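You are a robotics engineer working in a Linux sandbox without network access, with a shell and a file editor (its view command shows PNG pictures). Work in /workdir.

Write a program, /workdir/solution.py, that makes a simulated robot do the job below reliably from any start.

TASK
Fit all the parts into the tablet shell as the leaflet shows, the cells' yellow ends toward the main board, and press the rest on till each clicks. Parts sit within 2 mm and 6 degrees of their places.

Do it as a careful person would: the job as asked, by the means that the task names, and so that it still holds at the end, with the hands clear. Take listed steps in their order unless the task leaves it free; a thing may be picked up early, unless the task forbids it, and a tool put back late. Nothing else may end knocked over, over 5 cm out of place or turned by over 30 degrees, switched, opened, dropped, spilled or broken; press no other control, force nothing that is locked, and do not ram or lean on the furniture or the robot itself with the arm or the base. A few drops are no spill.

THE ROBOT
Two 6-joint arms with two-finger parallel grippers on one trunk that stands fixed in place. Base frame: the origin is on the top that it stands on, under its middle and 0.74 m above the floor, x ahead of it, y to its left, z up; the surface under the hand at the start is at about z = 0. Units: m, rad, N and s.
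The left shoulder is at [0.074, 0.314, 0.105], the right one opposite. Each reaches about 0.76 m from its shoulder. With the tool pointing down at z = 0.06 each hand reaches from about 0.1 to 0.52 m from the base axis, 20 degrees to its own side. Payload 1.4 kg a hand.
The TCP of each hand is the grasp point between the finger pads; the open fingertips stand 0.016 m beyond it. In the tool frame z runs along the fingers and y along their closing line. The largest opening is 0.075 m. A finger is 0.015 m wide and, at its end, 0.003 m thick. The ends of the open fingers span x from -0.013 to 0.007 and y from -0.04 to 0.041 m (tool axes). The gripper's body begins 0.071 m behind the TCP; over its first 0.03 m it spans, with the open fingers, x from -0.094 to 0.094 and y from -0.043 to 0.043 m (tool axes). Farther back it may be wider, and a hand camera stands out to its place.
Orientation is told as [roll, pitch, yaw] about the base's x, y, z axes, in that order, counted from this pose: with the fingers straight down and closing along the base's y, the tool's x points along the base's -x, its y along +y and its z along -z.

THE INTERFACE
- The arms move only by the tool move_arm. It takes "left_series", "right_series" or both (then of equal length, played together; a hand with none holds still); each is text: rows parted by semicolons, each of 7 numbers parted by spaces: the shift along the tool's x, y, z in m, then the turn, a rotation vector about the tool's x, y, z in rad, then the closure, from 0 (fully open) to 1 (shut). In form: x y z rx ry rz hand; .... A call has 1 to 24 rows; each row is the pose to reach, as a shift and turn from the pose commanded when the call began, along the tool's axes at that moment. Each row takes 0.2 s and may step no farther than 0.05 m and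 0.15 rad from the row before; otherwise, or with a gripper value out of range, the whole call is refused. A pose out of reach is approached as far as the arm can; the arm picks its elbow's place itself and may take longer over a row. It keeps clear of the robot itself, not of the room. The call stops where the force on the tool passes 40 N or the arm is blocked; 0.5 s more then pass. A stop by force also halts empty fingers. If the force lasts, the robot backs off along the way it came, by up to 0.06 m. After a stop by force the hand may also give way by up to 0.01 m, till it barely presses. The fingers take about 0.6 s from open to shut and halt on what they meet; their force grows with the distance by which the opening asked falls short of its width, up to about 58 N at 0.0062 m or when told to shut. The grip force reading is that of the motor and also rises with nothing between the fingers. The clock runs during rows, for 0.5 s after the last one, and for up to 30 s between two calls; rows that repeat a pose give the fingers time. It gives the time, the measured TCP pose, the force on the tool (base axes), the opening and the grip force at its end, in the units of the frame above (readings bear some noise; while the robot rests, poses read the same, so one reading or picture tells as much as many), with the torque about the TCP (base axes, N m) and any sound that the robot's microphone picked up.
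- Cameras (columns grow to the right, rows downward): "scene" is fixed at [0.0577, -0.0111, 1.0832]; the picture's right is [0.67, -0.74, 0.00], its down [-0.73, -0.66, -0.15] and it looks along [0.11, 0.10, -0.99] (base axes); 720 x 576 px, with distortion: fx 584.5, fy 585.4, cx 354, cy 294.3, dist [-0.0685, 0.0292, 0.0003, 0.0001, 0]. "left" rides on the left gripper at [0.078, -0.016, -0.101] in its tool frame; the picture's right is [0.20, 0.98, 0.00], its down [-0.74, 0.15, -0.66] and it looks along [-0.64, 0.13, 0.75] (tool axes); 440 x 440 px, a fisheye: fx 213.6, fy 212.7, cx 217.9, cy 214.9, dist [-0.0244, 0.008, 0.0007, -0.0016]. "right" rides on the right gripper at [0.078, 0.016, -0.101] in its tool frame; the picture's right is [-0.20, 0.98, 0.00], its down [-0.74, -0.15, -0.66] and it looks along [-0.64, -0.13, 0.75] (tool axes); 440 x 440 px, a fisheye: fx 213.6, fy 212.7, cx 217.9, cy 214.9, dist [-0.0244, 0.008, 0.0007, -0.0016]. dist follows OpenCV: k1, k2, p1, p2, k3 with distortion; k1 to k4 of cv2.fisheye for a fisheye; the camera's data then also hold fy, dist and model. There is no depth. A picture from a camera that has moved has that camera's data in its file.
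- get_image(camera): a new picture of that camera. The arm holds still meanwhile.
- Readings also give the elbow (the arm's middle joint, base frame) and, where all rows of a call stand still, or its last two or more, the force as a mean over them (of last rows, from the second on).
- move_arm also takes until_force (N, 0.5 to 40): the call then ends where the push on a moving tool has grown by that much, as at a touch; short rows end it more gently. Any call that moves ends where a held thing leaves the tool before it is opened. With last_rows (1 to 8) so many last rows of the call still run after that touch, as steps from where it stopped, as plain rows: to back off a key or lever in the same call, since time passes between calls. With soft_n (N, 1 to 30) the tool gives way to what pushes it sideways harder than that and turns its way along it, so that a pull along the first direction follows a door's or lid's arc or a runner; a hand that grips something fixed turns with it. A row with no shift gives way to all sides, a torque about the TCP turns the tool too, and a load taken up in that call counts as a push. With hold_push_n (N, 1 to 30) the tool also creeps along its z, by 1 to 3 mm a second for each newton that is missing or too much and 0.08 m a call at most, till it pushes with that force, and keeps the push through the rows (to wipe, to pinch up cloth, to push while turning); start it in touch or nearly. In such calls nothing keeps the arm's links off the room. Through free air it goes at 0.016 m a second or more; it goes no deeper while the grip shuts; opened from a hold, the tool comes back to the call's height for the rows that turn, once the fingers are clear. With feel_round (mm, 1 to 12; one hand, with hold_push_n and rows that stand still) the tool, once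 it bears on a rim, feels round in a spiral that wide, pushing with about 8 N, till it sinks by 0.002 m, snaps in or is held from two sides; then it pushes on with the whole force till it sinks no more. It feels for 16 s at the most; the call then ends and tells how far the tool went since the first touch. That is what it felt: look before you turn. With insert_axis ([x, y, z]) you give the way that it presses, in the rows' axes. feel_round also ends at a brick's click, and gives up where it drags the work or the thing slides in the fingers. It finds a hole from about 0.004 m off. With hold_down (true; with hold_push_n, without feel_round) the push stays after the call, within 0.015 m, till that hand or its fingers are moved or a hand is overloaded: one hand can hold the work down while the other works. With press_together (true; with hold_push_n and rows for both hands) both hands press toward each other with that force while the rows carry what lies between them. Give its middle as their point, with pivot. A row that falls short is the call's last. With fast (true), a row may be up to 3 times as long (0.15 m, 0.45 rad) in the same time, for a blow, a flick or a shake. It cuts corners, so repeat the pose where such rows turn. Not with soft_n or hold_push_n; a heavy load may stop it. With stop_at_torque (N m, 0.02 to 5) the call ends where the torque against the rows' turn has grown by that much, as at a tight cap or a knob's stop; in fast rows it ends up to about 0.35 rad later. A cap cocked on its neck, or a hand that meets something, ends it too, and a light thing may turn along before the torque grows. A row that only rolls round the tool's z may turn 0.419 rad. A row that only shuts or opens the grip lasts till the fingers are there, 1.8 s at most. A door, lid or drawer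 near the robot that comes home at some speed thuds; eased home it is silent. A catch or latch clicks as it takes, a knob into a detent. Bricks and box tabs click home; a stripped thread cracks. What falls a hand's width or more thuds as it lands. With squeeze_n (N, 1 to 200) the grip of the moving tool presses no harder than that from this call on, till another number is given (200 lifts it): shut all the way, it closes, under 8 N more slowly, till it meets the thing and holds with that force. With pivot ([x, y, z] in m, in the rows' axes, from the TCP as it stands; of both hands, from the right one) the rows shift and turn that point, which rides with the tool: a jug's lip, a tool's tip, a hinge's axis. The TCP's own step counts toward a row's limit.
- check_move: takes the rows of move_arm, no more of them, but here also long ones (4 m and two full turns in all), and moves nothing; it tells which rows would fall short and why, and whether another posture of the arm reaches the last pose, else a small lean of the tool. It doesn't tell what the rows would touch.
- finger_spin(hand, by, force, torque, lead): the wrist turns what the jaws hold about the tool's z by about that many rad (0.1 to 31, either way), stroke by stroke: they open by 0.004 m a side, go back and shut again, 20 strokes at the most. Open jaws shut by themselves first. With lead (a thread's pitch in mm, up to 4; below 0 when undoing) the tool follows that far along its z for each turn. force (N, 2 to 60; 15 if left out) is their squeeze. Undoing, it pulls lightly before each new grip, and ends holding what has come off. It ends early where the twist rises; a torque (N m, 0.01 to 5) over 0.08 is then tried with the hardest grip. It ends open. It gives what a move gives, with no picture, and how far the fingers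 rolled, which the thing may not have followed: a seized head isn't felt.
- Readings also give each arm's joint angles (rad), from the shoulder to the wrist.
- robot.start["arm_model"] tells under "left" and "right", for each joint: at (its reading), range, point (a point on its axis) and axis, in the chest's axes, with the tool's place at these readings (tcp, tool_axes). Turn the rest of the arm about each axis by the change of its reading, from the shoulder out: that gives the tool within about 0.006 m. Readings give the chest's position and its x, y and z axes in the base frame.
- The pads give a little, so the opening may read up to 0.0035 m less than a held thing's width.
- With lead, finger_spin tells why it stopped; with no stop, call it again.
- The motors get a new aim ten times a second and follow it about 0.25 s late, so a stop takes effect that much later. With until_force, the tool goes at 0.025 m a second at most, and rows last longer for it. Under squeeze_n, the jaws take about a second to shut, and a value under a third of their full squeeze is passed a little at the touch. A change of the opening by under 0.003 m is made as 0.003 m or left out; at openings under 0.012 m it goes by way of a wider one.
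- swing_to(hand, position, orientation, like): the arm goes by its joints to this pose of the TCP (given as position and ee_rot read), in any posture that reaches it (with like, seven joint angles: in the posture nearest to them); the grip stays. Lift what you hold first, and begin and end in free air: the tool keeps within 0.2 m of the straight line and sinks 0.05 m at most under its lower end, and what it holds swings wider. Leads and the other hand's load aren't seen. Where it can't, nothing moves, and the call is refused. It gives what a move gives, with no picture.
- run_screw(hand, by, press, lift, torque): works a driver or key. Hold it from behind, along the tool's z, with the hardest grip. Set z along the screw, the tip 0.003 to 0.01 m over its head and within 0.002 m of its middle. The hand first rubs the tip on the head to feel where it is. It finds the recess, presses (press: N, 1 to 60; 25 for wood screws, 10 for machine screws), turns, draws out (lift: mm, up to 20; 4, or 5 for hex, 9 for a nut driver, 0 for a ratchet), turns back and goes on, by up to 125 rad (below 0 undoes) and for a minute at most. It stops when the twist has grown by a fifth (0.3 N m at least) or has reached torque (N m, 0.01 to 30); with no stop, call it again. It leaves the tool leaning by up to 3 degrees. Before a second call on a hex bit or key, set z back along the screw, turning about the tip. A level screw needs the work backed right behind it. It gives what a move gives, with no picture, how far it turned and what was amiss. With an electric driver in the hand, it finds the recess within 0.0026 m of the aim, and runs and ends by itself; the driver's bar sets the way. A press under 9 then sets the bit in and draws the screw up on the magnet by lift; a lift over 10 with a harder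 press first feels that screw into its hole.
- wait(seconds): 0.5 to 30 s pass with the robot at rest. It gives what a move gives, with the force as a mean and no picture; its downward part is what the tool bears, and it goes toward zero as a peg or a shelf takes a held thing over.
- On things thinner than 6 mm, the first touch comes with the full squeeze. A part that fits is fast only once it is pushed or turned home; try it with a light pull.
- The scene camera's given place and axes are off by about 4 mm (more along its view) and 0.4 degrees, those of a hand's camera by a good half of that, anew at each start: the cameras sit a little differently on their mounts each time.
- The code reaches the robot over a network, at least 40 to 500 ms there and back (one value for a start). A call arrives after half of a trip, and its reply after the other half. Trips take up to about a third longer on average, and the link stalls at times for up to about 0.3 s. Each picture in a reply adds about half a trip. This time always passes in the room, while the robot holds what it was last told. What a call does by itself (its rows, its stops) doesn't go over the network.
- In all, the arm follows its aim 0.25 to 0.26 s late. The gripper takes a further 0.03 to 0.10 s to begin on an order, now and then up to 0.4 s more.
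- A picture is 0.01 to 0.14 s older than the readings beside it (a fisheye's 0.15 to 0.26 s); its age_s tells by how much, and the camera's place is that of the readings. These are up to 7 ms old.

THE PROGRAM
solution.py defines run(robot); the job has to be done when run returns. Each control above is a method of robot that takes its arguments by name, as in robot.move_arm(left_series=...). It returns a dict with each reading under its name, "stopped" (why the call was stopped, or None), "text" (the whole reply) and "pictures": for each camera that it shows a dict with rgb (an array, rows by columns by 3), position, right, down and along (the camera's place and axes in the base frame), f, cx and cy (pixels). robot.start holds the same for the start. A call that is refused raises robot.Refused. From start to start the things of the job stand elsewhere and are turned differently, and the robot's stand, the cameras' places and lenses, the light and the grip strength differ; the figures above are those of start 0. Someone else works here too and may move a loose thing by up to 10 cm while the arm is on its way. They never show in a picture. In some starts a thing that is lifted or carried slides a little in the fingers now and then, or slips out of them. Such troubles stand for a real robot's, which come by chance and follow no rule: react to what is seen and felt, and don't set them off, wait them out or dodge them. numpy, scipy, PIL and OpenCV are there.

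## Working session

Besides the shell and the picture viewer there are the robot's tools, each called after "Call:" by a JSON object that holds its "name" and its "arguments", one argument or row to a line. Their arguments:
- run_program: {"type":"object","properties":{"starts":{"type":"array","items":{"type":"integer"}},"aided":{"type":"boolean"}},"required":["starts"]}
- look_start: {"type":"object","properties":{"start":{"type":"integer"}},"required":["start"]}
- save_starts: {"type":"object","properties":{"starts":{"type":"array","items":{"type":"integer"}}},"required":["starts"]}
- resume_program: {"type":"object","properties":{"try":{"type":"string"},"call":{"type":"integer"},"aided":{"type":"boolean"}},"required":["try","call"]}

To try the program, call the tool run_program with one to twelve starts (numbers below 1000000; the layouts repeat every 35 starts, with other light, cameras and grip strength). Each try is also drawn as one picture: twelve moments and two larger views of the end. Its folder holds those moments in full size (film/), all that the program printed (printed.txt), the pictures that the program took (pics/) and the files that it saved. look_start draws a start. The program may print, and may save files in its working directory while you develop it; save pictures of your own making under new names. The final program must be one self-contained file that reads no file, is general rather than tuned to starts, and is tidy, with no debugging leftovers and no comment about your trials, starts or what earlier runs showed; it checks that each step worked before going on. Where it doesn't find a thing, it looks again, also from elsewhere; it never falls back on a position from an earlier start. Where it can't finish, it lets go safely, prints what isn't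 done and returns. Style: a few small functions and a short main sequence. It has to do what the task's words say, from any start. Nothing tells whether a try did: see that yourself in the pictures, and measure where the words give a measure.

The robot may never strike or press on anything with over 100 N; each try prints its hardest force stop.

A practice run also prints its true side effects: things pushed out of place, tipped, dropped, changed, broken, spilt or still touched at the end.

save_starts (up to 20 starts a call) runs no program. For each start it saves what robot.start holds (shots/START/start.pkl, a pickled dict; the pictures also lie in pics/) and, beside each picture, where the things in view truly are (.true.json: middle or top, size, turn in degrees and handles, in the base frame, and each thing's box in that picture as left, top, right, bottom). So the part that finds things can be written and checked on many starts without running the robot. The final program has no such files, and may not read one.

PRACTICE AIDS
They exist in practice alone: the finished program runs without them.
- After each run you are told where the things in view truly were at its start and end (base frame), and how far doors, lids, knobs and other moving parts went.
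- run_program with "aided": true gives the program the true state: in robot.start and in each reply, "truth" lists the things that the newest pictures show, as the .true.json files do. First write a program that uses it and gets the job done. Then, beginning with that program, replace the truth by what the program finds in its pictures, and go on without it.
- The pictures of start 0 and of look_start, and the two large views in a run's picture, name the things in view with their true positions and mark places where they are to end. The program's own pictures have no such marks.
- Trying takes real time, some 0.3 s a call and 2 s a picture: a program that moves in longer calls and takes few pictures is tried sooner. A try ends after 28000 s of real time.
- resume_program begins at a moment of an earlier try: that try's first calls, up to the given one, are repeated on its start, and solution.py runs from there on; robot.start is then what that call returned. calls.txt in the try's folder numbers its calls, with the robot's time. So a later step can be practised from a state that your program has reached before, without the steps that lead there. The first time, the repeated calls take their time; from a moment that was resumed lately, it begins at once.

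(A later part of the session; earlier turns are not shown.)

```bash
cd /workdir && cat src/p5_arm.py src/p6_bench.py
```

```text
# ---------------------------------------------------------------- arms

DOWN = np.diag([-1., 1, -1, 1])
TIP = flat(0, 0, .017)
OPEN = .075
JOINTS = [0, 1, 3, 4, 5, 6]


def camera_pose(picture):
    axes = np.transpose([picture['right'], picture['down'], picture['along']])
    return frame(picture['position'], Rotation.from_matrix(axes).as_matrix())


class Linkage(Body):
    """The tool where the joint readings put it once their unknown offsets are added."""

    def __init__(self, world, model, chest):
        super().__init__(world, None, np.eye(4), [60] * 6)
        axes, points = unit(np.array(model['axis'])[JOINTS]), np.array(model['point'])[JOINTS] + chest
        self.rest, self.limits = np.array(model['at'])[JOINTS], np.array(model['range'])[JOINTS].T
        self.tcp = frame(np.add(model['tcp'], chest), Rotation.from_matrix(np.transpose(model['tool_axes'])).as_matrix()) @ TIP
        self.screws = np.zeros((6, 4, 4))
        self.screws[:, :3, :3] = np.cross(np.eye(3), axes[:, None])
        self.screws[:, :3, 3] = np.cross(points, axes)
        self.base, self.sense = points[0], np.sign(axes[0, 2])
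        self.angles, self.offsets = self.rest, np.zeros(6)

    def nudge(self, step):
        self.offsets = self.offsets + step
        self.local, self.basis = self.forward(self.angles + self.offsets)

    def forward(self, angles):
        """Tool poses and Jacobians (tool axes) for any number of postures."""
        turn = (angles - self.rest)[..., None, None]
        links = np.eye(4) + np.sin(turn) * self.screws + (1 - np.cos(turn)) * (self.screws @ self.screws)
        pose, columns = np.broadcast_to(self.tcp, links.shape[:-3] + (4, 4)), []
        for k in reversed(range(6)):
            columns.insert(0, (inv(pose) @ self.screws[k] @ pose)[..., [0, 1, 2, 2, 0, 1], [3, 3, 3, 1, 2, 0]])
            pose = links[..., k, :, :] @ pose
        return pose, np.stack(columns, -1)

    def inverse(self, goals, angles=None):
        """Joint readings that bring the fingertips to any number of poses, and what they miss them by.

        Where a joint meets its limit, the orientation gives way and not the position."""
        if angles is None:
            wrist = (goals @ [-.044, 0, -.187, 1])[..., :3] - self.base
            swing = np.arctan2(wrist[..., 1], wrist[..., 0])
            roll = (swing - np.arctan2(-goals[..., 0, 1], goals[..., 1, 1]) + np.pi) % (2 * np.pi) - np.pi
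            angles = np.stack(np.broadcast_arrays(self.sense * swing, .4, 1.6, 1.1, np.pi / 2, self.sense * roll), -1)
        low, high, weight = self.limits[0] + MARGIN, self.limits[1] - MARGIN, np.repeat([1, .03], 3)
        for _ in range(25):
            angles = np.clip(angles, low, high)
            pose, jacobian = self.forward(angles + self.offsets)
            miss, free = twist(inv(pose) @ goals), True
            for _ in range(2):
                back = np.swapaxes(jacobian * weight[:, None] * free, -1, -2)
                normal = back @ np.swapaxes(back, -1, -2) + 1e-6 * np.eye(6)
                step = np.linalg.solve(normal, back @ (miss * weight)[..., None])[..., 0]
                free = np.where(step > 0, angles < high, angles > low)[..., None, :]
            if abs(step).max() < 1e-5:
                break
            angles = angles + step / np.maximum(1, abs(step).max(-1, keepdims=True) / .4)
        return np.clip(angles, low, high), miss


MARGIN = .07


class Arm:
    def __init__(self, robot, world, side):
        self.robot, self.world, self.side = robot, world, side
        start = robot.start
        self.links = Linkage(world, start['arm_model'][side], np.array(start['chest position']))
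        self.tool = Body(world, self.links, np.eye(4), SLOP)
        self.fingers = [Body(world, self.tool, np.eye(4), [0] * 6, finger_shape(s)) for s in (-1, 1)]
        self.sounds, self.parked = [], False
        self.read(start)
        self.aim, self.opening = self.links.angles, self.width
        self.lag = np.array([[-3, -12, -5, -3, -4, -4.5], [3, 10, 6, 3, 4, 4.5]]) * MM
        self.camera = Camera(world, self.tool, inv(self.reading) @ camera_pose(start['pictures'][side]), [2.5] * 3 + [5] * 3)

    def read(self, reply):
        """Take over a reply's readings; the farther the arm went, the less is known of its play."""
        links, value = self.links, lambda name: np.array(reply[f'{self.side}_{name}'])
        self.reading = frame(value('position'), Rotation.from_euler('xyz', value('ee_rot')).as_matrix()) @ DOWN @ TIP
        before, angles = links.angles, value('joint angles')[JOINTS]
        pose, jacobian = links.forward(angles)
        links.angles = angles + np.linalg.lstsq(jacobian, twist(inv(pose) @ self.reading), .01)[0] / 2
        links.nudge(0)
        keep, cov = min(.95, np.exp(-norm(links.angles - before))), self.world.cov
        cov[self.tool.slot] *= keep
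        cov[:, self.tool.slot] *= keep
        self.tool.local = untwist(keep * twist(self.tool.local))
        self.tool.loosen(np.sqrt(1 - keep ** 2) * SLOP)
        self.width, self.force, self.stopped = float(value('grip_width')), value('contact_force'), reply['stopped']
        for finger, side in zip(self.fingers, (-1, 1)):
            finger.put(self.tool, flat(y=side * self.width / 2), [0, .2, 0, 0, 0, 0])
        for line in re.findall('heard: (.*)', reply['text']):
            self.sounds += re.findall(r'\w+', line)
        self.reply = reply  # dev

    def posture(self, goals):
        """Joint readings at which the tool truly has these poses."""
        return self.links.inverse(goals @ inv(self.tool.local))[0]

    def send(self, steps, **options):
        """Play rows, each a shift and turn of the TCP; false if the call was stopped."""
        closure = np.clip(1 - self.opening / OPEN, 0, 1)
        series = ';'.join(' '.join(f'{value:.6f}' for value in (*step, closure)) for step in steps)
        self.read(self.robot.move_arm(**{self.side + '_series': series}, **options))
        self.parked = False
        return not self.stopped

    def play(self, postures):
        for k in range(0, len(postures), 24):
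            chunk = np.array(postures[k:k + 24])
            poses = TIP @ inv(self.links.forward(self.aim)[0]) @ self.links.forward(chunk)[0] @ inv(TIP)
            self.aim = chunk[-1]
            if not self.send(twist(poses)):
                self.sync()
                return False
        return True

    def path(self, start, end, rows):
        """Postures from start to end, eased at both ends, within the size of a row."""
        while True:
            share = np.linspace(0, 1, rows + 1)[:, None]
            postures = start + (end - start) * (share - .5 * np.sin(2 * np.pi * share) / (2 * np.pi))
            poses = self.links.forward(postures)[0] @ inv(TIP)
            steps = twist(inv(poses[:-1]) @ poses[1:])
            excess = max(norm(steps[:, :3], axis=1).max() / .048, norm(steps[:, 3:], axis=1).max() / .145)
            if excess <= 1:
                return list(postures[1:])
            rows = max(rows + 1, int(rows * excess))

    def drive(self, targets, rows=1):
        """Move through these postures; the last aim lies beyond its own by what friction holds back."""
        travel = targets[-1] - ([self.links.angles] + targets)[-2]
        way, joints = np.sign(travel) * (abs(travel) > .001), np.arange(6)
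        side = (way > 0).astype(int)
        lead = np.where(way == 0, self.lag.mean(0), self.lag[side, joints])
        postures = [self.aim]
        for target in targets[:-1] + [targets[-1] + lead]:
            postures += self.path(postures[-1], target, rows)
        done = self.play(postures[1:])
        if done and self.tool.pose()[2, 3] > .002:
            self.lag[side, joints] += .4 * np.clip(targets[-1] - self.links.angles, -.006, .006) * (way != 0)
        return done

    def go(self, goal, rows=2):
        return self.drive([self.posture(goal)], rows)

    def travel(self, goal):
        """Rise, cross the table without swinging wide, and come down to a pose."""
        start, base = self.tool.pose(), self.links.base[:2]
        if norm(twist(inv(start) @ goal) / [.03, .03, .1, .5, .5, .5]) < 1:
            return self.go(goal)
        ends = np.array([raised(pose, max(0, CRUISE - pose[2, 3])) for pose in (start, goal)])
        first, last = self.posture(ends)
        share = np.linspace(0, 1, 2 + int(abs(last - first)[[0, 1]].max() / .35))[:, None]
        postures = first + (last - first) * share
        poses = self.links.forward(postures + self.links.offsets)[0]
        chord = poses[0, :3, 3] + (poses[-1, :3, 3] - poses[0, :3, 3]) * share
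        out = poses[:, :2, 3] - base
        radius = np.minimum(norm(out, axis=1), np.maximum(.2, norm(chord[:, :2] - base, axis=1)))
        poses[:, :3, 3] = np.c_[base + unit(out) * radius[:, None], chord[:, 2]]
        return self.drive([*self.links.inverse(poses, postures)[0]] + [self.posture(goal)] * int(goal[2, 3] < CRUISE))

    def grip(self, opening):
        self.opening = opening
        return self.send(np.zeros((2, 6)), squeeze_n=SQUEEZE)

    def push(self, way, force):
        """Press along a direction with the fingertips."""
        return self.send(np.zeros((8, 6)), hold_push_n=force, insert_axis=(way @ self.tool.pose()[:3, :3]).tolist())

    def ease(self):
        """Take the pressure off and come clear."""
        height = self.reading[2, 3]
        for _ in range(8):
            self.send([[*self.tool.pose()[2, :3] * rise, 0, 0, 0] for rise in (.015, .03, .045)])
            if self.reading[2, 3] > height + .012:
                break
        self.sync()

    def sync(self):
        """Command an absolute pose, so that the commanded pose is known again."""
        self.aim = self.links.angles
        pose = self.links.forward(self.aim)[0] @ inv(TIP) @ DOWN
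        try:
            self.read(self.robot.swing_to(hand=self.side, position=pose[:3, 3].tolist(),
                                          orientation=Rotation.from_matrix(pose[:3, :3]).as_euler('xyz').tolist()))
        except self.robot.Refused as refusal:
            note('sync refused', refusal)  # dev
            pass

    def view(self):
        time.sleep(.2)
        return View(self.robot.get_image(camera=self.side)['pictures'][self.side], self.camera)


SLOP = np.array([2.5, 2.5, 2.5, 12, 12, 12])
CRUISE = .065
SQUEEZE = 18


# ---------------------------------------------------------------- what lies where

class Unfinished(Exception):
    pass


class Thing(Body):
    def __init__(self, world, name):
        super().__init__(world, None, np.eye(4), [0] * 6, SHAPES[name])
        self.name, self.found, self.seat, self.failed = name, False, None, []
        self.corners = np.concatenate([solid.corners for solid in self.solids])
        self.radius = norm(self.corners[:, :2], axis=1).max()

    def place(self):
        return self.pose()[:3, 3]


def headroom(points, things, margin=0):
    """How far each point can sink till it meets the table or one of the things."""
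    room = points[..., 2].copy()
    for thing in things:
        pose = thing.pose()
        near = norm(points[..., :2] - pose[:2, 3], axis=-1) < thing.radius + margin
        for solid in thing.solids if near.any() else []:
            normals = solid.normals @ pose[:3, :3].T
            gap = (points[near] - pose[:3, 3]) @ normals.T - solid.offsets - margin * (abs(normals[:, 2]) < .7)
            up = normals[:, 2] >= 0
            meets = gap / (normals[:, 2] + np.where(up, 1e-6, -1e-6))
            enter, leave = meets[:, up].max(1), meets[:, ~up].min(1)
            room[near] = np.minimum(room[near], np.where(enter <= leave, enter, np.inf))
    return room


class Bench:
    """The arms, the shell, the trays and the parts, and the ways to find and follow them."""

    def __init__(self, robot):
        self.robot, self.world = robot, World()
        self.arms = [Arm(robot, self.world, side) for side in ('left', 'right')]
        self.camera = Camera(self.world, None, camera_pose(robot.start['pictures']['scene']), [4, 4, 6, 7, 7, 7])
        self.shell, self.trays = Thing(self.world, 'shell'), [Thing(self.world, name) for name in STANDS]
        self.parts = []
        for tray in self.trays:
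            for name, x, y, yaw in STANDS[tray.name]:
                self.parts.append(Thing(self.world, name))
                if name not in ('cell', 'board'):
                    self.parts[-1].put(tray, flat(x * MM, y * MM, .012, np.radians(yaw)), [.4, .4, .1, 2, 2, 10])

    def known(self, but=None):
        return [thing for thing in [self.shell, *self.trays, *self.parts] if thing.found and thing is not but]

    def around(self, view):
        """The known things that are near enough to count in a picture, and the fingers."""
        eye = view.camera.pose()[:3, 3]
        things = [thing for thing in self.known() if norm(thing.place()[:2] - eye[:2]) < thing.radius + 1.3 * eye[2]]
        return things + sum([arm.fingers for arm in self.arms if arm.camera is view.camera], [])

    def track(self, view, but=None, rough=1):
        """Fit the known things to a picture; the shell or tray that fills most of it has to match."""
        things, saved = self.around(view), self.world.save()
        wanted = [thing for thing in things if thing is not but]
        for attempt in range(4):
            sketch = fit(self.world, view, things, wanted, rough + attempt)
            marks = [(*sketch.support(stand), stand) for stand in [self.shell, *self.trays]] if sketch else [(0, 0, None)]
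            share, points, stand = max(marks, key=lambda mark: mark[1])
            record('track', view, sketch, stand and stand.name, share, points)  # dev
            if share > .4 or points < 80:
                return None
            self.world.restore(saved)
        return stand

    def match(self, view, thing, rough):
        """Fit one thing, with what it carries, to a picture; tells how well it is seen there."""
        things = self.around(view)
        things += [thing] * (thing not in things)
        wanted = [other for other in things if other is thing or other.parent is thing]
        sketch = fit(self.world, view, things, wanted, rough)
        share, points = sketch.support(*wanted) if sketch else (0, 0)
        likeness = sketch.likeness(thing) if points else 0
        record('match', view, sketch, thing.name, share, points, likeness)  # dev
        return share * likeness

    def look(self, arm, part, rough=0):
        """Follow the hand and a part in a new picture; false if the part is not where it should be."""
        view = arm.view()
        self.track(view, part, rough)
        saved = self.world.save()
        for attempt in range(3):
            if self.match(view, part, max(rough, attempt)) > SEEN:
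                return True
            self.world.restore(saved)
        return False

    def lay(self, thing, pose, eye):
        """Suppose a thing at a level pose, slid along the line of sight till it rests on what is known."""
        thing.found = True
        if thing not in self.parts:
            thing.put(None, pose, [15, 15, .5, 3, 3, 80])
            for part in self.parts:
                part.found |= part.parent is thing
            return
        footprint = thing.corners.max(0) * list(itertools.product(np.linspace(-.8, .8, 5), np.linspace(-.8, .8, 5), [0]))
        ground = pose[:3, 3].copy()
        for _ in range(2):
            points = apply(pose, footprint)
            height = np.percentile(points[:, 2] - headroom(points, self.known(thing)), 70)
            pose = frame(ground + (eye - ground) * height / eye[2], pose[:3, :3])
        thing.put(None, pose, [6, 6, 3, 90, 90, 100])

    def allowed(self, thing, place):
        """False for places off the table, on the leaflet or taken by a like part."""
        if not self.shell.found:
            return .1 < place[0] < .5
        x, y, _ = apply(inv(self.shell.pose()), place)
        twins = [other for other in self.known(thing) if other.name == thing.name]
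        return (-.3 < y < (.18 if abs(x) < .24 else .28) and -.75 < x < .5
                and all(norm(twin.place()[:2] - place[:2]) > .8 * twin.corners.max(0)[:2].min() for twin in twins))

    def find(self, thing, view, centre, reach):
        """Search a picture for a thing within reach of a place."""
        eye, saved, best = view.camera.pose()[:3, 3], self.world.save(), (FOUND, None)
        if thing in self.parts:
            pitch = max(eye[2] / view.focal, reach / 250)
            guesses = search(view, thing.solids, centre, reach, pitch, .006)
        else:
            load = [solid.moved(part.local) for part in self.parts if part.parent is thing for solid in part.solids]
            pitch = .007 if thing is self.shell else .004
            guesses = search(view, thing.solids + load, centre, reach, pitch, 0, (-2.5, -.6))
        guesses = [pose for _, pose in guesses if self.allowed(thing, pose[:3, 3])]
        for pose in guesses[:6] if thing in self.parts else guesses[:2] * 3:
            self.lay(thing, raised(pose, 0), eye)
            score = self.match(view, thing, 2)
            if score > best[0]:
                best = score, self.world.save()
            self.world.restore(saved)
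        if best[1]:
            self.world.restore(best[1])
            note('found', thing.name, 'score %.2f' % best[0], thing.place() * 1e3, np.degrees(heading(thing.pose())))  # dev

    def park(self, arm):
        """Fold an arm up, turned away from the shell."""
        base = arm.links.base
        gap = np.sign(base[1]) * (base[1] - self.shell.place()[1]) if self.shell.found else 1
        swing = np.sign(base[1]) * np.clip((.32 - gap) / .18, 0, .7)
        if not arm.parked:
            arm.parked = arm.travel(flat(*base[:2], .14, swing) @ flat(.18) @ DOWN)

    def use(self, arm):
        self.park(self.arms[1 - self.arms.index(arm)])
        return arm

    def overlook(self, place, roll):
        """A picture of a place from above, by the nearer hand."""
        last = self.shell.place()[1] - .33 if self.shell.found else -.3
        place = np.array([max(place[0], .17 if abs(place[1]) < .2 else .06), max(place[1], last)])
        arm = self.use(min(self.arms, key=lambda arm: norm(place - arm.links.base[:2])))
        out = place - arm.links.base[:2]
        spot = arm.links.base[:2] + unit(out) * np.clip(norm(out) + .04, .18, .34)
        arm.opening = OPEN
        arm.travel(flat(*spot, .13, np.arctan2(out[1], out[0]) + roll) @ DOWN)
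        return arm.view()

    def views(self, place):
        """Pictures of ever more of the table, beginning above a place."""
        shifts = [(0, 0), (0, .24), (0, -.24), (-.2, .15), (-.2, -.15), (0, .45), (-.2, .4), (-.2, -.4)]
        for roll in (0, 1.5, -1.5):
            for k, shift in enumerate(shifts):
                yield self.overlook(place[:2] + shift, roll)
                if k % 3 == 2:
                    yield View(self.robot.get_image(camera='scene')['pictures']['scene'], self.camera)

    def seek(self, things, place):
        """Look around till all these things are found, and any tray that turns out to have moved."""
        for view in self.views(place):
            eye = view.camera.pose()[:3, 3]
            centre, reach = (place, .7) if view.camera is self.camera else (eye, 1.3 * eye[2])
            stand = self.track(view)
            if stand in self.trays and view.camera is not self.camera:
                self.find(stand, view, stand.place(), .13)
            for thing in things:
                if not thing.found:
                    self.find(thing, view, centre, reach)
            if all(thing.found for thing in things):
                return
        raise Unfinished('not found: ' + ', '.join(thing.name for thing in things if not thing.found))

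    def survey(self):
        for arm in self.arms:
            arm.sync()
            fit(self.world, arm.view(), arm.fingers, arm.fingers)
        self.seek([self.shell], np.array([.28, -.2]))
        self.seek(self.trays + [part for part in self.parts if not part.parent], self.shell.place())


SEEN, FOUND = .25, .45
```

```bash
cd /workdir && cat src/p7_plan.py src/p8_job.py exp/main.py build.py dev/dv.py dev/layouts.py dev/t25.py dev/cal.py
```

```text
# ---------------------------------------------------------------- choosing a grip

HULL = np.array([(x, y, -.1, 1) for x in (-.043, .043) for y in (-.094, 0, .094)] + [(.094, 0, -.118, 1), (-.08, 0, -.23, 1)])
GAP = .0035


def strain(bench, arm, poses):
    """Cost of bringing the tool to each pose and just above it: infinite out of reach, high near obstacles."""
    links, both = arm.links, np.array([poses, raised(poses, .015)])
    angles, miss = links.inverse(both)
    reached = ((norm(miss[..., :3], axis=-1) < MM) & (norm(miss[..., 3:], axis=-1) < .01)).all(0)
    spare = np.minimum(angles - links.limits[0], links.limits[1] - angles).min((0, -1))
    hull = np.swapaxes(poses @ HULL.T, -1, -2)[..., :3]
    x, y, z = np.moveaxis(apply(inv(bench.shell.pose()), hull), -1, 0)
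    overlap = [.07 - norm(hull[..., :2] - links.base[:2], axis=-1), .05 - norm(hull[..., :2], axis=-1),
               (y - .19 - .2 * z) * (abs(x) < .24), .03 - z]
    crowded = np.maximum(0, np.max(overlap, (0, -1)))
    return np.where(reached, 12 * np.maximum(0, .2 - spare) + 300 * crowded, np.inf)


def finger_room(poses, widths, gap, things):
    """How far the tool can sink from each pose, with the fingers anywhere from widths apart to gap wider a side."""
    rings = [(x, y, 0) for x in (-.0053, -.0018, .0018, .0053) for y in np.linspace(0, gap + .0028, 3)]
    rings += [(x, y, z) for x, z in ((-.0085, -.004), (-.012, -.008), (-.017, -.013)) for y in (.001, gap + .0035)]
    points = np.array(rings) + np.multiply.outer(widths, [0, .5, 0])[..., None, :]
    points = np.concatenate([points, points * [1, -1, 1]], -2)
    points = points @ np.swapaxes(poses[..., :3, :3], -1, -2) + poses[..., None, :3, 3]
    return headroom(points, things, .0007).min(-1)


def grips(bench, part):
    """Ways to take a part as it lies: tool poses in its axes, widths and costs."""
    *widths, side = np.array(GRIPPED[part.name]) * MM
    extent, poses, across, costs = part.corners.max(0), [], [], []
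    for quarter, shift, lean, roll in itertools.product(range(4), (0, -.4, .4), np.arange(-5, 4) / 10, (0, -.15, .15)):
        length, width = extent[quarter % 2], widths[1 - quarter % 2]
        if width and (length > .02 or not shift) and (lean < -.25 or not roll):
            poses.append(flat(yaw=quarter * np.pi / 2) @ frame((shift * length, 0, 0), (roll, lean, 0)) @ DOWN)
            across.append(width)
            tried = part.failed.count((quarter, shift))
            costs.append((4 * abs(lean) + 12 * lean ** 2 + 25 * abs(roll) + 3 * abs(shift) + 10 * width + 1.5 * tried,
                          quarter, shift))
    poses, across, costs = np.array(poses), np.array(across), np.array(costs)
    dip = .0053 * abs(poses[:, 2, 0])
    room = finger_room(part.pose() @ poses, across, GAP, bench.known(part)) + max(0, -part.place()[2])
    poses[:, 2, 3] = np.maximum(side - .0045 + dip / 2, -room - .001)
    bite = side + dip - np.maximum(poses[:, 2, 3], -room)
    return poses, across, costs[:, 0] + np.maximum(0, .003 - bite) * 700 + 8 * (bite < .0005), costs[:, 1:]


def release_height(bench, part, target, poses, widths):
    """How high above a target the part is let go, so that the fingers stay clear."""
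    return np.maximum(.0033, .0012 - finger_room(target @ poses, widths, .002, bench.known(part)))


def free_seats(bench, part):
    seats = [flat(*np.array(seat) * MM) for seat in SEATS[part.name]]
    taken = [other.seat for other in bench.parts if other.seat is not None and other is not part]
    return [seat for seat in seats if not any(np.allclose(seat, other) for other in taken)]


def resting_spots(bench, part):
    """Free places on the table in front of the shell, in the shell's axes."""
    shell = bench.shell.pose()
    spots = [flat(x, -.097 - part.radius, 0, yaw) for x in np.arange(-2, 3) * .06 for yaw in np.arange(8) * np.pi / 4]
    ring = np.array(list(itertools.product(np.linspace(-1, 1, 9), np.linspace(-1, 1, 9), [0]))) * (part.corners.max(0) + .012)
    points = np.array([apply(shell @ spot, ring) for spot in spots])
    free = (headroom(points, bench.known(part)) > points[..., 2] - MM).all(1)
    for x, y, _ in [(0, 0, 0)] + [arm.links.base for arm in bench.arms]:
        free &= (norm(points[..., :2] - (x, y), axis=-1) > (.11 if y else .06)).all(1)
    return [spot for spot, ok in zip(spots, free) if ok]


def plan(bench, part):
    """The cheapest way to a part's seat: cost, arm, grip, its width, and the seat or a spot to regrip at."""
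    poses, widths, costs, marks = grips(bench, part)
    shell, seats, options = bench.shell.pose(), free_seats(bench, part), []
    picks = {arm: costs + strain(bench, arm, part.pose() @ poses) + .2 * arm.parked for arm in bench.arms}

    def offer(targets, extras):
        for arm, pick in picks.items():
            best = np.argsort(pick)[:min(np.isfinite(pick).sum(), 1500 // len(targets))]
            if len(best):
                total = pick[best] + strain(bench, arm, shell @ np.array(targets)[:, None] @ poses[best])
                for target, extra, row in zip(targets, extras, total):
                    row = row + 300 * release_height(bench, part, shell @ target, poses[best], widths[best])
                    k = best[row.argmin()]
                    options.append((row.min() + extra, arm, poses[k], widths[k], tuple(marks[k]), target))

    offer(seats, [0] * len(seats))
    spots = resting_spots(bench, part) if min([option[0] for option in options] + [9]) > 4.5 else []
    if spots and part.name in ('cell', 'board', 'charger', 'speaker', 'large', 'small', 'motor'):
        plain = poses[(marks[:, 1] == 0) & (poses[:, 2, 2] < -.99)]
        onward = [strain(bench, arm, shell @ np.array(spots)[:, None] @ plain)
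                  + strain(bench, arm, shell @ np.array(seats)[:, None] @ plain).min(0) for arm in bench.arms]
        offer(spots, 3 + np.min(onward, (0, 2)))
    return min(options, key=lambda option: option[0], default=(np.inf,))


# ---------------------------------------------------------------- the job

def close_in(bench, arm, part, goal, point, tolerance, tries):
    """Move and look till a point on the tool is where the goal wants it; false if the part gets lost."""
    for attempt in range(tries):
        if not arm.go(goal()):
            return False
        part.loosen([.15, .15, .1, 3, 3, 3])
        if not bench.look(arm, part):
            return False
        miss = twist(inv(goal() @ point()) @ arm.tool.pose() @ point()) / MM
        note('   miss', miss)  # dev
        if (abs(miss) < np.array(tolerance) * (1 + attempt / 10)).all():
            break
    return True


def pick(bench, arm, part, grip, width):
    """Take a part and lift it; false unless it is in the fingers."""
    above = lambda height: lambda: raised(part.pose() @ grip, height)
    arm.grip(min(OPEN, width + 2 * GAP + .001))
    if not (close_in(bench, arm, part, above(.011), lambda: np.eye(4), [1.3, 1.3, 3, 40, 40, 40], 4)
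            and close_in(bench, arm, part, above(0), lambda: np.eye(4), [2, 1.5, 1.3, 60, 60, 40], 3)):
        return False
    held = inv(grip)
    held[[0, 2], 3] = part.seen_from(arm.tool)[[0, 2], 3]
    arm.grip(0)
    note('   closed', arm.width, twist(grip @ held) * 1e3)  # dev
    if abs(arm.width - width) < .003 and arm.go(raised(arm.tool.pose(), .035), 4) and arm.width > width - .003:
        part.put(arm.tool, held, [.6, .6, .5, 25, 25, 12])
        return True
    return False


def place(bench, arm, part, width, target):
    """Carry the held part over a pose in the shell's axes and let it drop there; false if it is lost before."""
    shell = bench.shell
    above = lambda height: lambda: raised(shell.pose() @ target @ inv(part.local), height)
    if not arm.travel(above(.03)()) or arm.width < width - .003:
        return False
    if not bench.look(arm, part, 1):
        part.loosen([4, 4, 3, 150, 150, 60])
        bench.look(arm, part, 2)
    height = release_height(bench, part, shell.pose() @ target, inv(part.local), width)
    note('   in hand', twist(DOWN @ part.local) * 1e3, 'release', height)  # dev
    close_in(bench, arm, part, above(height + .005), lambda: part.local, [2, 2, 3, 60, 60, 60], 2)
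    slack = .45 if target[2, 3] else 3
    close_in(bench, arm, part, above(height), lambda: part.local, [slack, slack, 1.2, 40, 40, slack / part.radius], 12)
    if arm.width < width - .003:
        return False
    pose = part.seen_from(shell)
    arm.grip(arm.width + .004)
    part.put(shell, flat(*pose[:2, 3], target[2, 3] + MM, heading(pose)), [1, 1, 1, 25, 25, 25])
    arm.go(raised(arm.tool.pose(), .022))
    return bench.look(arm, part, 1)


def offset(bench, part, seat):
    return twist(inv(bench.shell.pose() @ seat) @ part.pose()) / MM


def press(bench, arm, part):
    """Press a part with the shut fingertips, ever harder, till it clicks."""
    arm.grip(0)
    turn = arm.tool.pose()[:3, :3]
    for x, y in PRESS.get(part.name, [(0, 0)]):
        def above():
            pose = frame(apply(part.pose(), [x * MM, y * MM, .01]), turn)
            return raised(pose, .003 - finger_room(pose, 0, 0, bench.known()))
        arm.go(raised(above(), .008))
        close_in(bench, arm, part, above, lambda: np.eye(4), [1.5, 1.5, 3, 90, 90, 90], 3)
        heard = len(arm.sounds)
        for force in (12, 21, 30, 30):
            going = arm.push(np.array([0, 0, -1]), force)
            note('   press', (x, y), force, arm.force, arm.sounds[heard:], arm.stopped)  # dev
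            if not going or 'snap' in arm.sounds[heard:]:
                break
        arm.ease()
        if 'snap' in arm.sounds[heard:]:
            return True
    return False


def approach(bench, part):
    """Bring a hand over a part and choose a grip on it as it is seen from there; None if it is not there."""
    for _ in range(4):
        cost, *way = plan(bench, part)
        if cost == np.inf:
            raise Unfinished(f'{part.name} is out of reach')
        arm, grip, width = way[:3]
        note('  plan %.1f' % cost, arm.side, twist(grip @ DOWN), way[3], way[4][:3, 3] * 1e3)  # dev
        before, arm.opening = part.pose(), min(OPEN, width + .02)
        bench.use(arm).travel(raised(before @ grip, .045))
        part.loosen([1, 1, .2, 10, 10, 25])
        if not bench.look(arm, part, 1):
            return None
        if norm(twist(inv(before) @ part.pose()) / [.006, .006, .002, .06, .06, .1]) < 1.5:
            break
    return way


def let_go(arm):
    """Open the fingers a little and lift them clear."""
    arm.grip(min(OPEN, arm.width + .006))
    arm.go(raised(arm.tool.pose(), .03))


def fit_in(bench, part):
    """Get one part into a seat, however often it has to be found and taken again."""
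    for attempt in range(12):
        note('PART', part.name, attempt)  # dev
        if not part.found:
            bench.seek([part], part.place())
        way = approach(bench, part)
        if not way:
            part.found = False
            continue
        arm, grip, width, mark, target = way
        if not pick(bench, arm, part, grip, width):
            part.failed.append(mark)
            let_go(arm)
            part.loosen([2, 2, .5, 30, 30, 60])
        elif not place(bench, arm, part, width, target):
            part.put(None, flat(*part.place()[:2]), [0] * 6)
            part.found = False
            let_go(arm)
        elif target[2, 3]:
            off = offset(bench, part, target)
            note('   laid', off)  # dev
            if norm(off[:2]) < 2.5 and (part.name == 'cell' or press(bench, arm, part)):
                part.seat = target
                part.put(bench.shell, target, [.4, .4, .4, 8, 8, 8])
                bench.look(arm, part)
                note('   DONE', part.name, offset(bench, part, target))  # dev
                return
    raise Unfinished(f'{part.name} does not stay in its seat')


LEAFLET = ['board', 'charger', 'cell', 'motor', 'large', 'small', 'speaker', 'longcan', 'shortcan', 'longrib', 'shortrib',
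           'spreader']


def assemble(bench):
    for name in LEAFLET:
        for part in sorted((part for part in bench.parts if part.name == name), key=lambda part: -part.place()[2]):
            fit_in(bench, part)


def run(robot):
    bench = Bench(robot)
    try:
        bench.survey()
        assemble(bench)
    except Unfinished as trouble:
        print('Not done:', trouble)
    for arm in bench.arms:
        bench.park(arm)
import pickle,traceback,os
np.set_printoptions(precision=2,suppress=True,linewidth=220)
class Logged:
    def __init__(s,robot): s.robot=robot; s.start=robot.start; s.Refused=robot.Refused; s.calls=[]; s.t=0; s.fits=[]; s.out=open('log.txt','w',buffering=1)
    def __getattr__(s,name):
        def call(**k):
            try: r=getattr(s.robot,name)(**k)
            except s.Refused as e: s.calls.append((name,k,str(e))); raise
            s.t=r.get('t',s.t); s.calls.append((name,k,{a:b for a,b in r.items() if a!='pictures'}))
            for p in r.get('pictures',{}).values(): p['call']=len(s.calls)
            x=[l for l in r['text'].split('\n') if l and not l.startswith(('left_','right_','chest','t:','taken')) and 'joints allow' not in l and 'went since' not in l and l!='heard: snap']
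            if x: note('   !',name,str(x)[:300])
            return r
        return call
def note(*a): print('%4d %4d'%(len(LOG.calls),LOG.t),*a,file=LOG.out)
def record(what,view,sk,name,*a):
    if sk is None: return
    LOG.fits.append((what,{k:v for k,v in view.picture.items() if k!='rgb'},view.camera.gain,view.camera.pose(),name,a,[(getattr(b,'name','finger'),b.slot.start,b.pose(),getattr(b.parent,'name',None if b.parent is None else 'tool'),b.local) for b in sk.bodies]))
    LOG.last=LOG.__dict__.get('last',[]); print('            .',what,name,*['%.2f'%x if x<1.01 else x for x in a],file=LOG.out)
job=run
def run(robot):
    global LOG; LOG=Logged(robot)
    try: job(LOG)
    except Exception: note(traceback.format_exc())
    finally: note('END cpu',time.process_time()); pickle.dump((LOG.calls,LOG.fits),open('log.pkl','wb'))
import sys,glob
core=''.join(open(f).read() for f in sorted(glob.glob('/workdir/src/p*.py')))
open('/workdir/dev/core.py','w').write(core)
if len(sys.argv)>1:
    open('/workdir/solution.py','w').write(core+'\n\n'+''.join(open(f).read() for f in sys.argv[1:]))
from core import *
import pickle,time
from cam0 import save,grid,up
np.set_printoptions(precision=2,suppress=True,linewidth=220)
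def overlay(sk,k=3,roi=None,view=None,bright=1):
    view=view or sk.view
    im=cv2.resize(np.clip(view.picture['rgb']/view.camera.gain*bright,0,255).astype(np.uint8),None,fx=k,fy=k,interpolation=cv2.INTER_CUBIC)
    if sk is not None:
        uv=(view.project(unit(sk.points)+sk.across*getattr(sk,'shift',np.zeros(len(sk.points)))[:,None]/view.focal)+.5)*k-.5
        for (u,v),g in zip(uv,getattr(sk,'good',np.ones(len(uv)))):
            cv2.circle(im,(int(u*16),int(v*16)),16,(0,255,0) if g>.3 else (255,255,0) if g>.095 else (255,0,0),-1,cv2.LINE_AA,4)
    return im[roi[1]*k:roi[3]*k,roi[0]*k:roi[2]*k] if roi else im
def load(run,start='*'):
    import glob
    st,log=pickle.load(open(glob.glob(f'/workdir/runs/{run:03d}_start{start}/log.pkl')[0],'rb'))
    class Rb: start=st
    return Rb,log
from dv import *
import json,glob
exec(open('/workdir/exp/lab.py').read().split('class Lab')[0])
NAMES={'battery cell':'cell','main board':'board','short ribbon':'shortrib','speaker box':'speaker','large camera':'large','small camera':'small','vibration motor':'motor','charging board':'charger','long ribbon':'longrib','long shield can':'longcan','short shield can':'shortcan','copper heat spreader':'spreader'}
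def truth(n):
    T={}
    for f in glob.glob(f'/workdir/shots/{n%35}/pics/*.true.json'):
        for t in json.load(open(f))['things']:
            if t['name'] in NAMES: T[(NAMES[t['name']],tuple(t['centre']))]=t
    return T
def layout(n):
    n%=35; T=truth(n); F=pickle.load(open('/workdir/dev/found.pkl','rb'))[n]
    sh=F['shell'][0][1]; y={2:-.16,23:.09,28:-.01,29:-.11,30:.09}
    L=dict(shell=flat(*((.312,y[n]) if n in y else sh[:2,3]),0,-np.pi/2))
    for name,keys in (('trayL',('large','small','motor')),('trayR',('longcan','shortcan','spreader','longrib'))):
        for k,x,y,a in stands()[name]:
            t=[t for (kk,_),t in T.items() if kk==k and k in keys and t['tilt']==0]
            if t: L[name]=flat(*t[0]['centre'][:2],0,np.radians(t[0]['yaw']))@flat(-x*MM,-y*MM); break
    L['loose']=[(k,flat(*t['centre'][:2],t['centre'][2]-.002,np.radians(t['yaw'])),t['tilt']) for (k,_),t in T.items() if k in('cell','board')]
    return L
from layouts import *
import core,sys
core.note=print; core.record=lambda w,v,sk,n,*a: print('      .',w,n,np.array(a)) if VERB else 0
VERB=len(sys.argv)>2
for n in eval(sys.argv[1]):
    R,log=load(12,n); B=Bench(R); L=layout(n); print('==',n,[(k,L[k][:2,3]*1e3,round(np.degrees(heading(L[k])))) for k in('shell','trayL','trayR') if k in L],[(k,T[:3,3]*1e3) for k,T,_ in L['loose']])
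    V=[(i,l) for i,l in enumerate(log) if l[0]=='get_image']
    for j in (8,9,10,3,4,0,6,7):
        i,l=V[j]; side=l[1]['camera']; t=time.process_time()
        if side!='scene': a=B.arms[side=='right']; a.read(log[i-1][2]); v=View(l[2]['pictures'][side],a.camera)
        else: v=View(l[2]['pictures'][side],B.camera)
        eye=v.camera.pose()[:3,3]; c,r=(B.shell.place(),.7) if side=='scene' else (eye,1.3*eye[2])
        st=B.track(v); 
        for th in [B.shell]+B.trays+[p for p in B.parts if not p.parent]:
            if not th.found and (B.shell.found or th is B.shell): B.find(th,v,c,r)
        print(' view',l[3],'bad' if st else '','%.1fs'%(time.process_time()-t))
        if len(B.known())==20: break
from dv import *
import core
def calibrate(D,free,make,groups,rounds=4,stages=STAGES[1:],reach=2.5,sigma=.5,damp=2):
    """groups: list of (world,[(setup,view,bodies,wanted)]) sharing one belief; make(D)->{kind:solids}; bodies have .kind"""
    edges=lambda M:{k:np.concatenate([s.edges for s in v]) for k,v in M.items()}
    for it in range(rounds):
        base=make(D); H=np.zeros((len(free),)*2); G=np.zeros(len(free)); sup=[]; E0=edges(base); dE=[]
        for p in free:
            E1=edges(make({**D,p:D[p]+.001})); dE.append({k:(E1[k]-E0[k])/.001 for k in E0})
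        for w,cases in groups:
            cov=w.cov.copy()
            for b in w.bodies:
                if getattr(b,'kind',None) in base: b.solids=base[b.kind]
            for v,bodies,wanted in cases: fit(w,v,bodies,wanted,0,stages)
            w.cov=cov; n=len(cov); Hx=np.zeros((n,n)); B=np.zeros((len(free),n)); gx=np.zeros(n)
            for v,bodies,wanted in cases:
                sk=Sketch(v,bodies)
                if not sk.trace(wanted): continue
                sk.compare(reach,.25); g,ww=sk.pull(np.zeros(len(sk.points)),sigma); sup.append((sk.good>.3).mean())
                Jp=np.zeros((len(g),len(free)))
                for bi in sk.used:
                    kind=getattr(bodies[bi],'kind',None)
                    if kind not in base: continue
                    E=E0[kind]; idx=np.flatnonzero(sk.owner==bi); X=apply(inv(sk.poses[bi]),sk.points[idx]); t=E[:,1]-E[:,0]
                    u=np.clip(((X[:,None]-E[:,0])*t).sum(-1)/(t*t).sum(1),0,1); e=norm(X[:,None]-E[:,0]-u[...,None]*t,axis=-1).argmin(1); u=u[np.arange(len(e)),e][:,None]
                    for j in range(len(free)):
                        d=dE[j][kind][e]; d=(d[:,0]*(1-u)+d[:,1]*u)@sk.poses[bi][:3,:3].T
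                        Jp[idx,j]=(d*sk.across[idx]).sum(1)*v.focal/norm(sk.points[idx],axis=1)
                J=sk.slopes(sk.across)@sk.motions(w)
                Hx+=(J.T*ww)@J; B+=(Jp.T*ww)@J; gx+=J.T@g; H+=(Jp.T*ww)@Jp; G+=Jp.T@g
                v.sk=sk
            x=np.concatenate([twist(inv(b.prior)@b.local) if hasattr(b,'prior') else np.zeros(6) for b in w.bodies])
            C=cov@inv(np.eye(n)+Hx@cov); H-=B@C@B.T; G-=B@(C@gx-np.linalg.solve(np.eye(n)+cov@Hx,x))
        d=np.clip(np.linalg.solve(H+np.eye(len(free))*damp,G),-1.5,1.5)
        for p,x in zip(free,d): D[p]=round(D[p]+x,3)
        print('support',np.round(np.mean(sup),3),'step',np.abs(d).max().round(3),flush=True)
    sd=np.sqrt(np.diag(inv(H+np.eye(len(free))*.01)))
    print(' '.join(f'{p}={D[p]:.2f}~{s:.2f}' for p,s in zip(free,sd)))
```

View /workdir/start0/pics/000_scene.png

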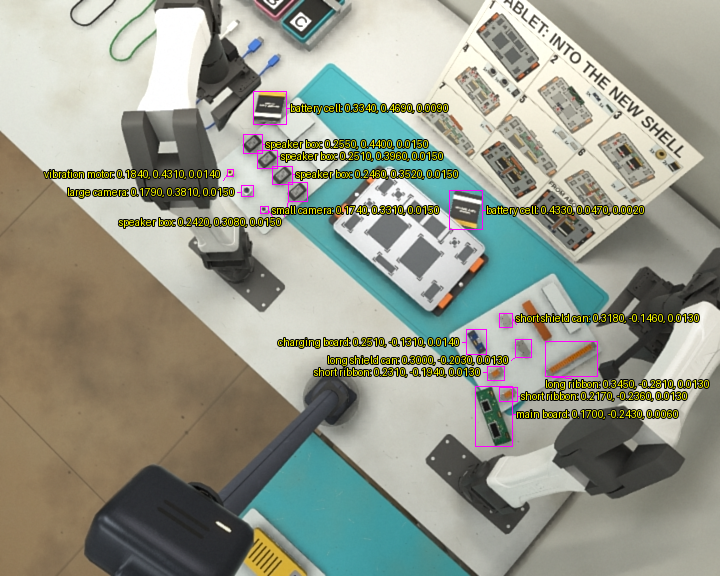

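```bash
cd /workdir && cat dev/cam0.py | head -40; ls runs/012_start35 runs/012_start35/pics | head -40; cat exp/e6.py; cd dev && time python3 t25.py "[35]" v | head -80
```

```text
import numpy as np, cv2, pickle
from kin0 import *
np.set_printoptions(precision=4,suppress=True,linewidth=200)
def campose(p):
    R=np.array([p['right'],p['down'],p['along']]).T
    return pose(Rot.from_matrix(R).as_matrix(),p['position'])
def project(p,X):
    X=np.asarray(X,float);d=p['dist']
    x,y,z=X[...,0],X[...,1],X[...,2]
    if p['model']=='fisheye':
        r=np.hypot(x,y)+1e-12;t=np.arctan2(r,z);t2=t*t
        s=t*(1+t2*(d[0]+t2*(d[1]+t2*(d[2]+t2*d[3]))))/r
        u,v=x*s,y*s
    else:
        z=np.maximum(z,1e-3);x=x/z;y=y/z;r2=np.minimum(x*x+y*y,1.5)
        s=1+r2*(d[0]+r2*(d[1]+r2*d[4]))
        u=x*s+2*d[2]*x*y+d[3]*(r2+2*x*x);v=y*s+d[2]*(r2+2*y*y)+2*d[3]*x*y
    return np.stack([p['f']*u+p['cx'],p['fy']*v+p['cy']],-1)
def tr(T,X): return np.asarray(X)@T[:3,:3].T+T[:3,3]
inv=np.linalg.inv
def rectify(p,Tco,xr,yr,res,z=0,img=None):
    xs=np.arange(xr[0],xr[1],res)+res/2;ys=np.arange(yr[1],yr[0],-res)-res/2
    X,Y=np.meshgrid(xs,ys)
    uv=project(p,tr(Tco,np.stack([X,Y,np.full_like(X,z)],-1))).astype(np.float32)
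    return cv2.remap(p['rgb'] if img is None else img,uv[...,0],uv[...,1],cv2.INTER_CUBIC)
def save(n,im): cv2.imwrite(f'/workdir/v/{n}.png',np.clip(im,0,255).astype(np.uint8)[...,::-1] if im.ndim==3 else np.clip(im,0,255).astype(np.uint8))
def grid(ims,n):
    h=max(i.shape[0] for i in ims);w=max(i.shape[1] for i in ims)
    ims=[cv2.copyMakeBorder(i,0,h-i.shape[0],0,w-i.shape[1],cv2.BORDER_CONSTANT) for i in ims]
    ims=ims+[ims[0]*0]*(-len(ims)%n)
    return np.vstack([np.hstack(ims[i:i+n]) for i in range(0,len(ims),n)])
def up(im,k): return cv2.resize(im,None,fx=k,fy=k,interpolation=cv2.INTER_CUBIC)
runs/012_start35:
calls.txt
film
film.png
log.pkl
pics
printed.txt
solution.py

runs/012_start35/pics:
000_left.json
000_left.png
000_right.json
000_right.png
000_scene.json
000_scene.png
006_scene.json
006_scene.png
008_left.json
008_left.png
013_left.json
013_left.png
016_left.json
016_left.png
018_left.json
018_left.png
021_left.json
021_left.png
025_right.json
025_right.png
029_right.json
029_right.png
032_right.json
032_right.png
034_right.json
034_right.png
036_right.json
036_right.png
def experiment(robot):
    w=World(); arms=[Arm(robot,w,s) for s in ('left','right')]
    def post(a,az,r=.22,z=.15,roll=0):
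        b=a.links.base; az=az*-np.sign(b[1]); return tool_at(b[0]+r*np.cos(az),b[1]+r*np.sin(az),z,az+roll)
    for a in arms: a.sync(); a.go(post(a,0,.18))
    robot.tag='park'; robot.get_image(camera='scene')
    for a in arms:
        for az,r,roll in ((0,.18,1.8),(0,.18,-1.8),(0,.2,0),(.5,.24,0),(.95,.28,0)):
            robot.tag=(a.side,az,roll); a.go(post(a,az,r,roll=roll)); a.view()
        a.go(post(a,0,.18))
== 35 [('shell', array([324.,  90.]), -90), ('trayL', array([263.31, 372.39]), -96), ('trayR', array([ 313.91, -202.26]), -108)] [('cell', array([433.,  47.,   0.])), ('cell', array([334., 469.,   7.])), ('board', array([ 170., -243.,    4.]))]
      . track shell [0. 0.]
      . match shell [  0.11 309.     0.72]
      . match shell [  0.01 282.     0.9 ]
      . match shell [  0.08 412.     0.65]
      . match shell [  0.07 242.     0.87]
      . match shell [  0.05 364.     0.63]
      . match shell [  0.   303.     0.58]
 view ('right', 0, 0)  2.1s
      . track shell [0. 0.]
      . match shell [  0.93 418.     0.92]
      . match shell [  0.19 389.     0.78]
      . match shell [  0.94 418.     0.92]
      . match shell [  0.13 396.     0.68]
      . match shell [  0.93 418.     0.92]
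      . match shell [  0.1  427.     0.71]
found shell score 0.86 [316.8   80.28   0.02] -89.84125365380443
      . match trayL [  0.06 403.     1.  ]
      . match trayL [  0.1 125.    1. ]
      . match trayL [  0.07 391.     0.99]
      . match trayL [  0.04 144.     1.  ]
      . match trayL [  0.02 365.     0.98]
      . match trayL [  0.1 126.    1. ]
      . match trayR [  0.83 343.     0.99]
      . match trayR [  0.09 141.     1.  ]
      . match trayR [  0.83 343.     0.99]
      . match trayR [  0.14 145.     1.  ]
      . match trayR [  0.83 343.     0.99]
      . match trayR [  0.05 167.     1.  ]
found trayR score 0.82 [ 315.53 -211.05    0.11] -107.80206796508917
      . match cell [0 0 0]
      . match cell [ 0.63 59.    0.41]
      . match cell [0 0 0]
      . match cell [ 0.69 74.    0.17]
      . match cell [ 0.45 86.    0.31]
      . match cell [0 0 0]
      . match cell [0 0 0]
      . match cell [ 0.62 62.    0.43]
      . match cell [0 0 0]
      . match cell [ 0.67 72.    0.18]
      . match cell [ 0.56 86.    0.33]
      . match cell [0 0 0]
      . match board [  0.98 150.     0.84]
      . match board [ 0.85 77.    0.76]
      . match board [  0.6  162.     0.53]
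      . match board [ 0.32 78.    0.12]
      . match board [ 0.31 80.    0.11]
      . match board [0 0 0]
found board score 0.82 [ 171.77 -251.66    2.43] 61.576685229891964
 view ('right', 0.5, 0)  16.4s
      . track shell [  0.92 447.  ]
      . match trayL [  0.07 215.     0.99]
      . match trayL [  0.08 185.     0.89]
      . match trayL [  0.04 203.     0.99]
      . match trayL [  0.11 148.     0.79]
      . match trayL [  0.06 212.     0.97]
      . match trayL [  0.08 161.     1.  ]
      . match cell [ 0.93 41.    0.76]
      . match cell [ 0.97 30.    0.68]
      . match cell [ 0.77 69.    0.81]
      . match cell [ 0.57 62.    0.29]
      . match cell [ 0.63 61.    0.27]
      . match cell [ 0.66 60.    0.46]
found cell score 0.71 [435.69  39.04   4.95] 117.74807639264479
      . match cell [ 0.76 69.    0.8 ]
      . match cell [ 0.5  47.    0.07]
      . match cell [ 0.66 58.    0.28]
      . match cell [ 0.8  60.    0.52]
      . match cell [ 0.38 81.    0.47]
found cell score 0.61 [ 71.83 215.63   8.79] -91.5132033004234
 view ('right', 0.95, 0)  10.9s
      . track shell [  0.84 543.  ]
      . match trayL [  0.3  219.     0.96]
      . match trayL [  0.17 201.     0.95]
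      . match trayL [  0.36 215.     0.99]
      . match trayL [  0.26 383.     0.87]
      . match trayL [  0.34 218.     0.95]
      . match trayL [  0.1  186.     0.96]
 view ('left', 0, 0)  2.1s
      . track shell [  0.9 570. ]
real	0m26.345s
user	0m33.828s
sys	0m0.638s
```

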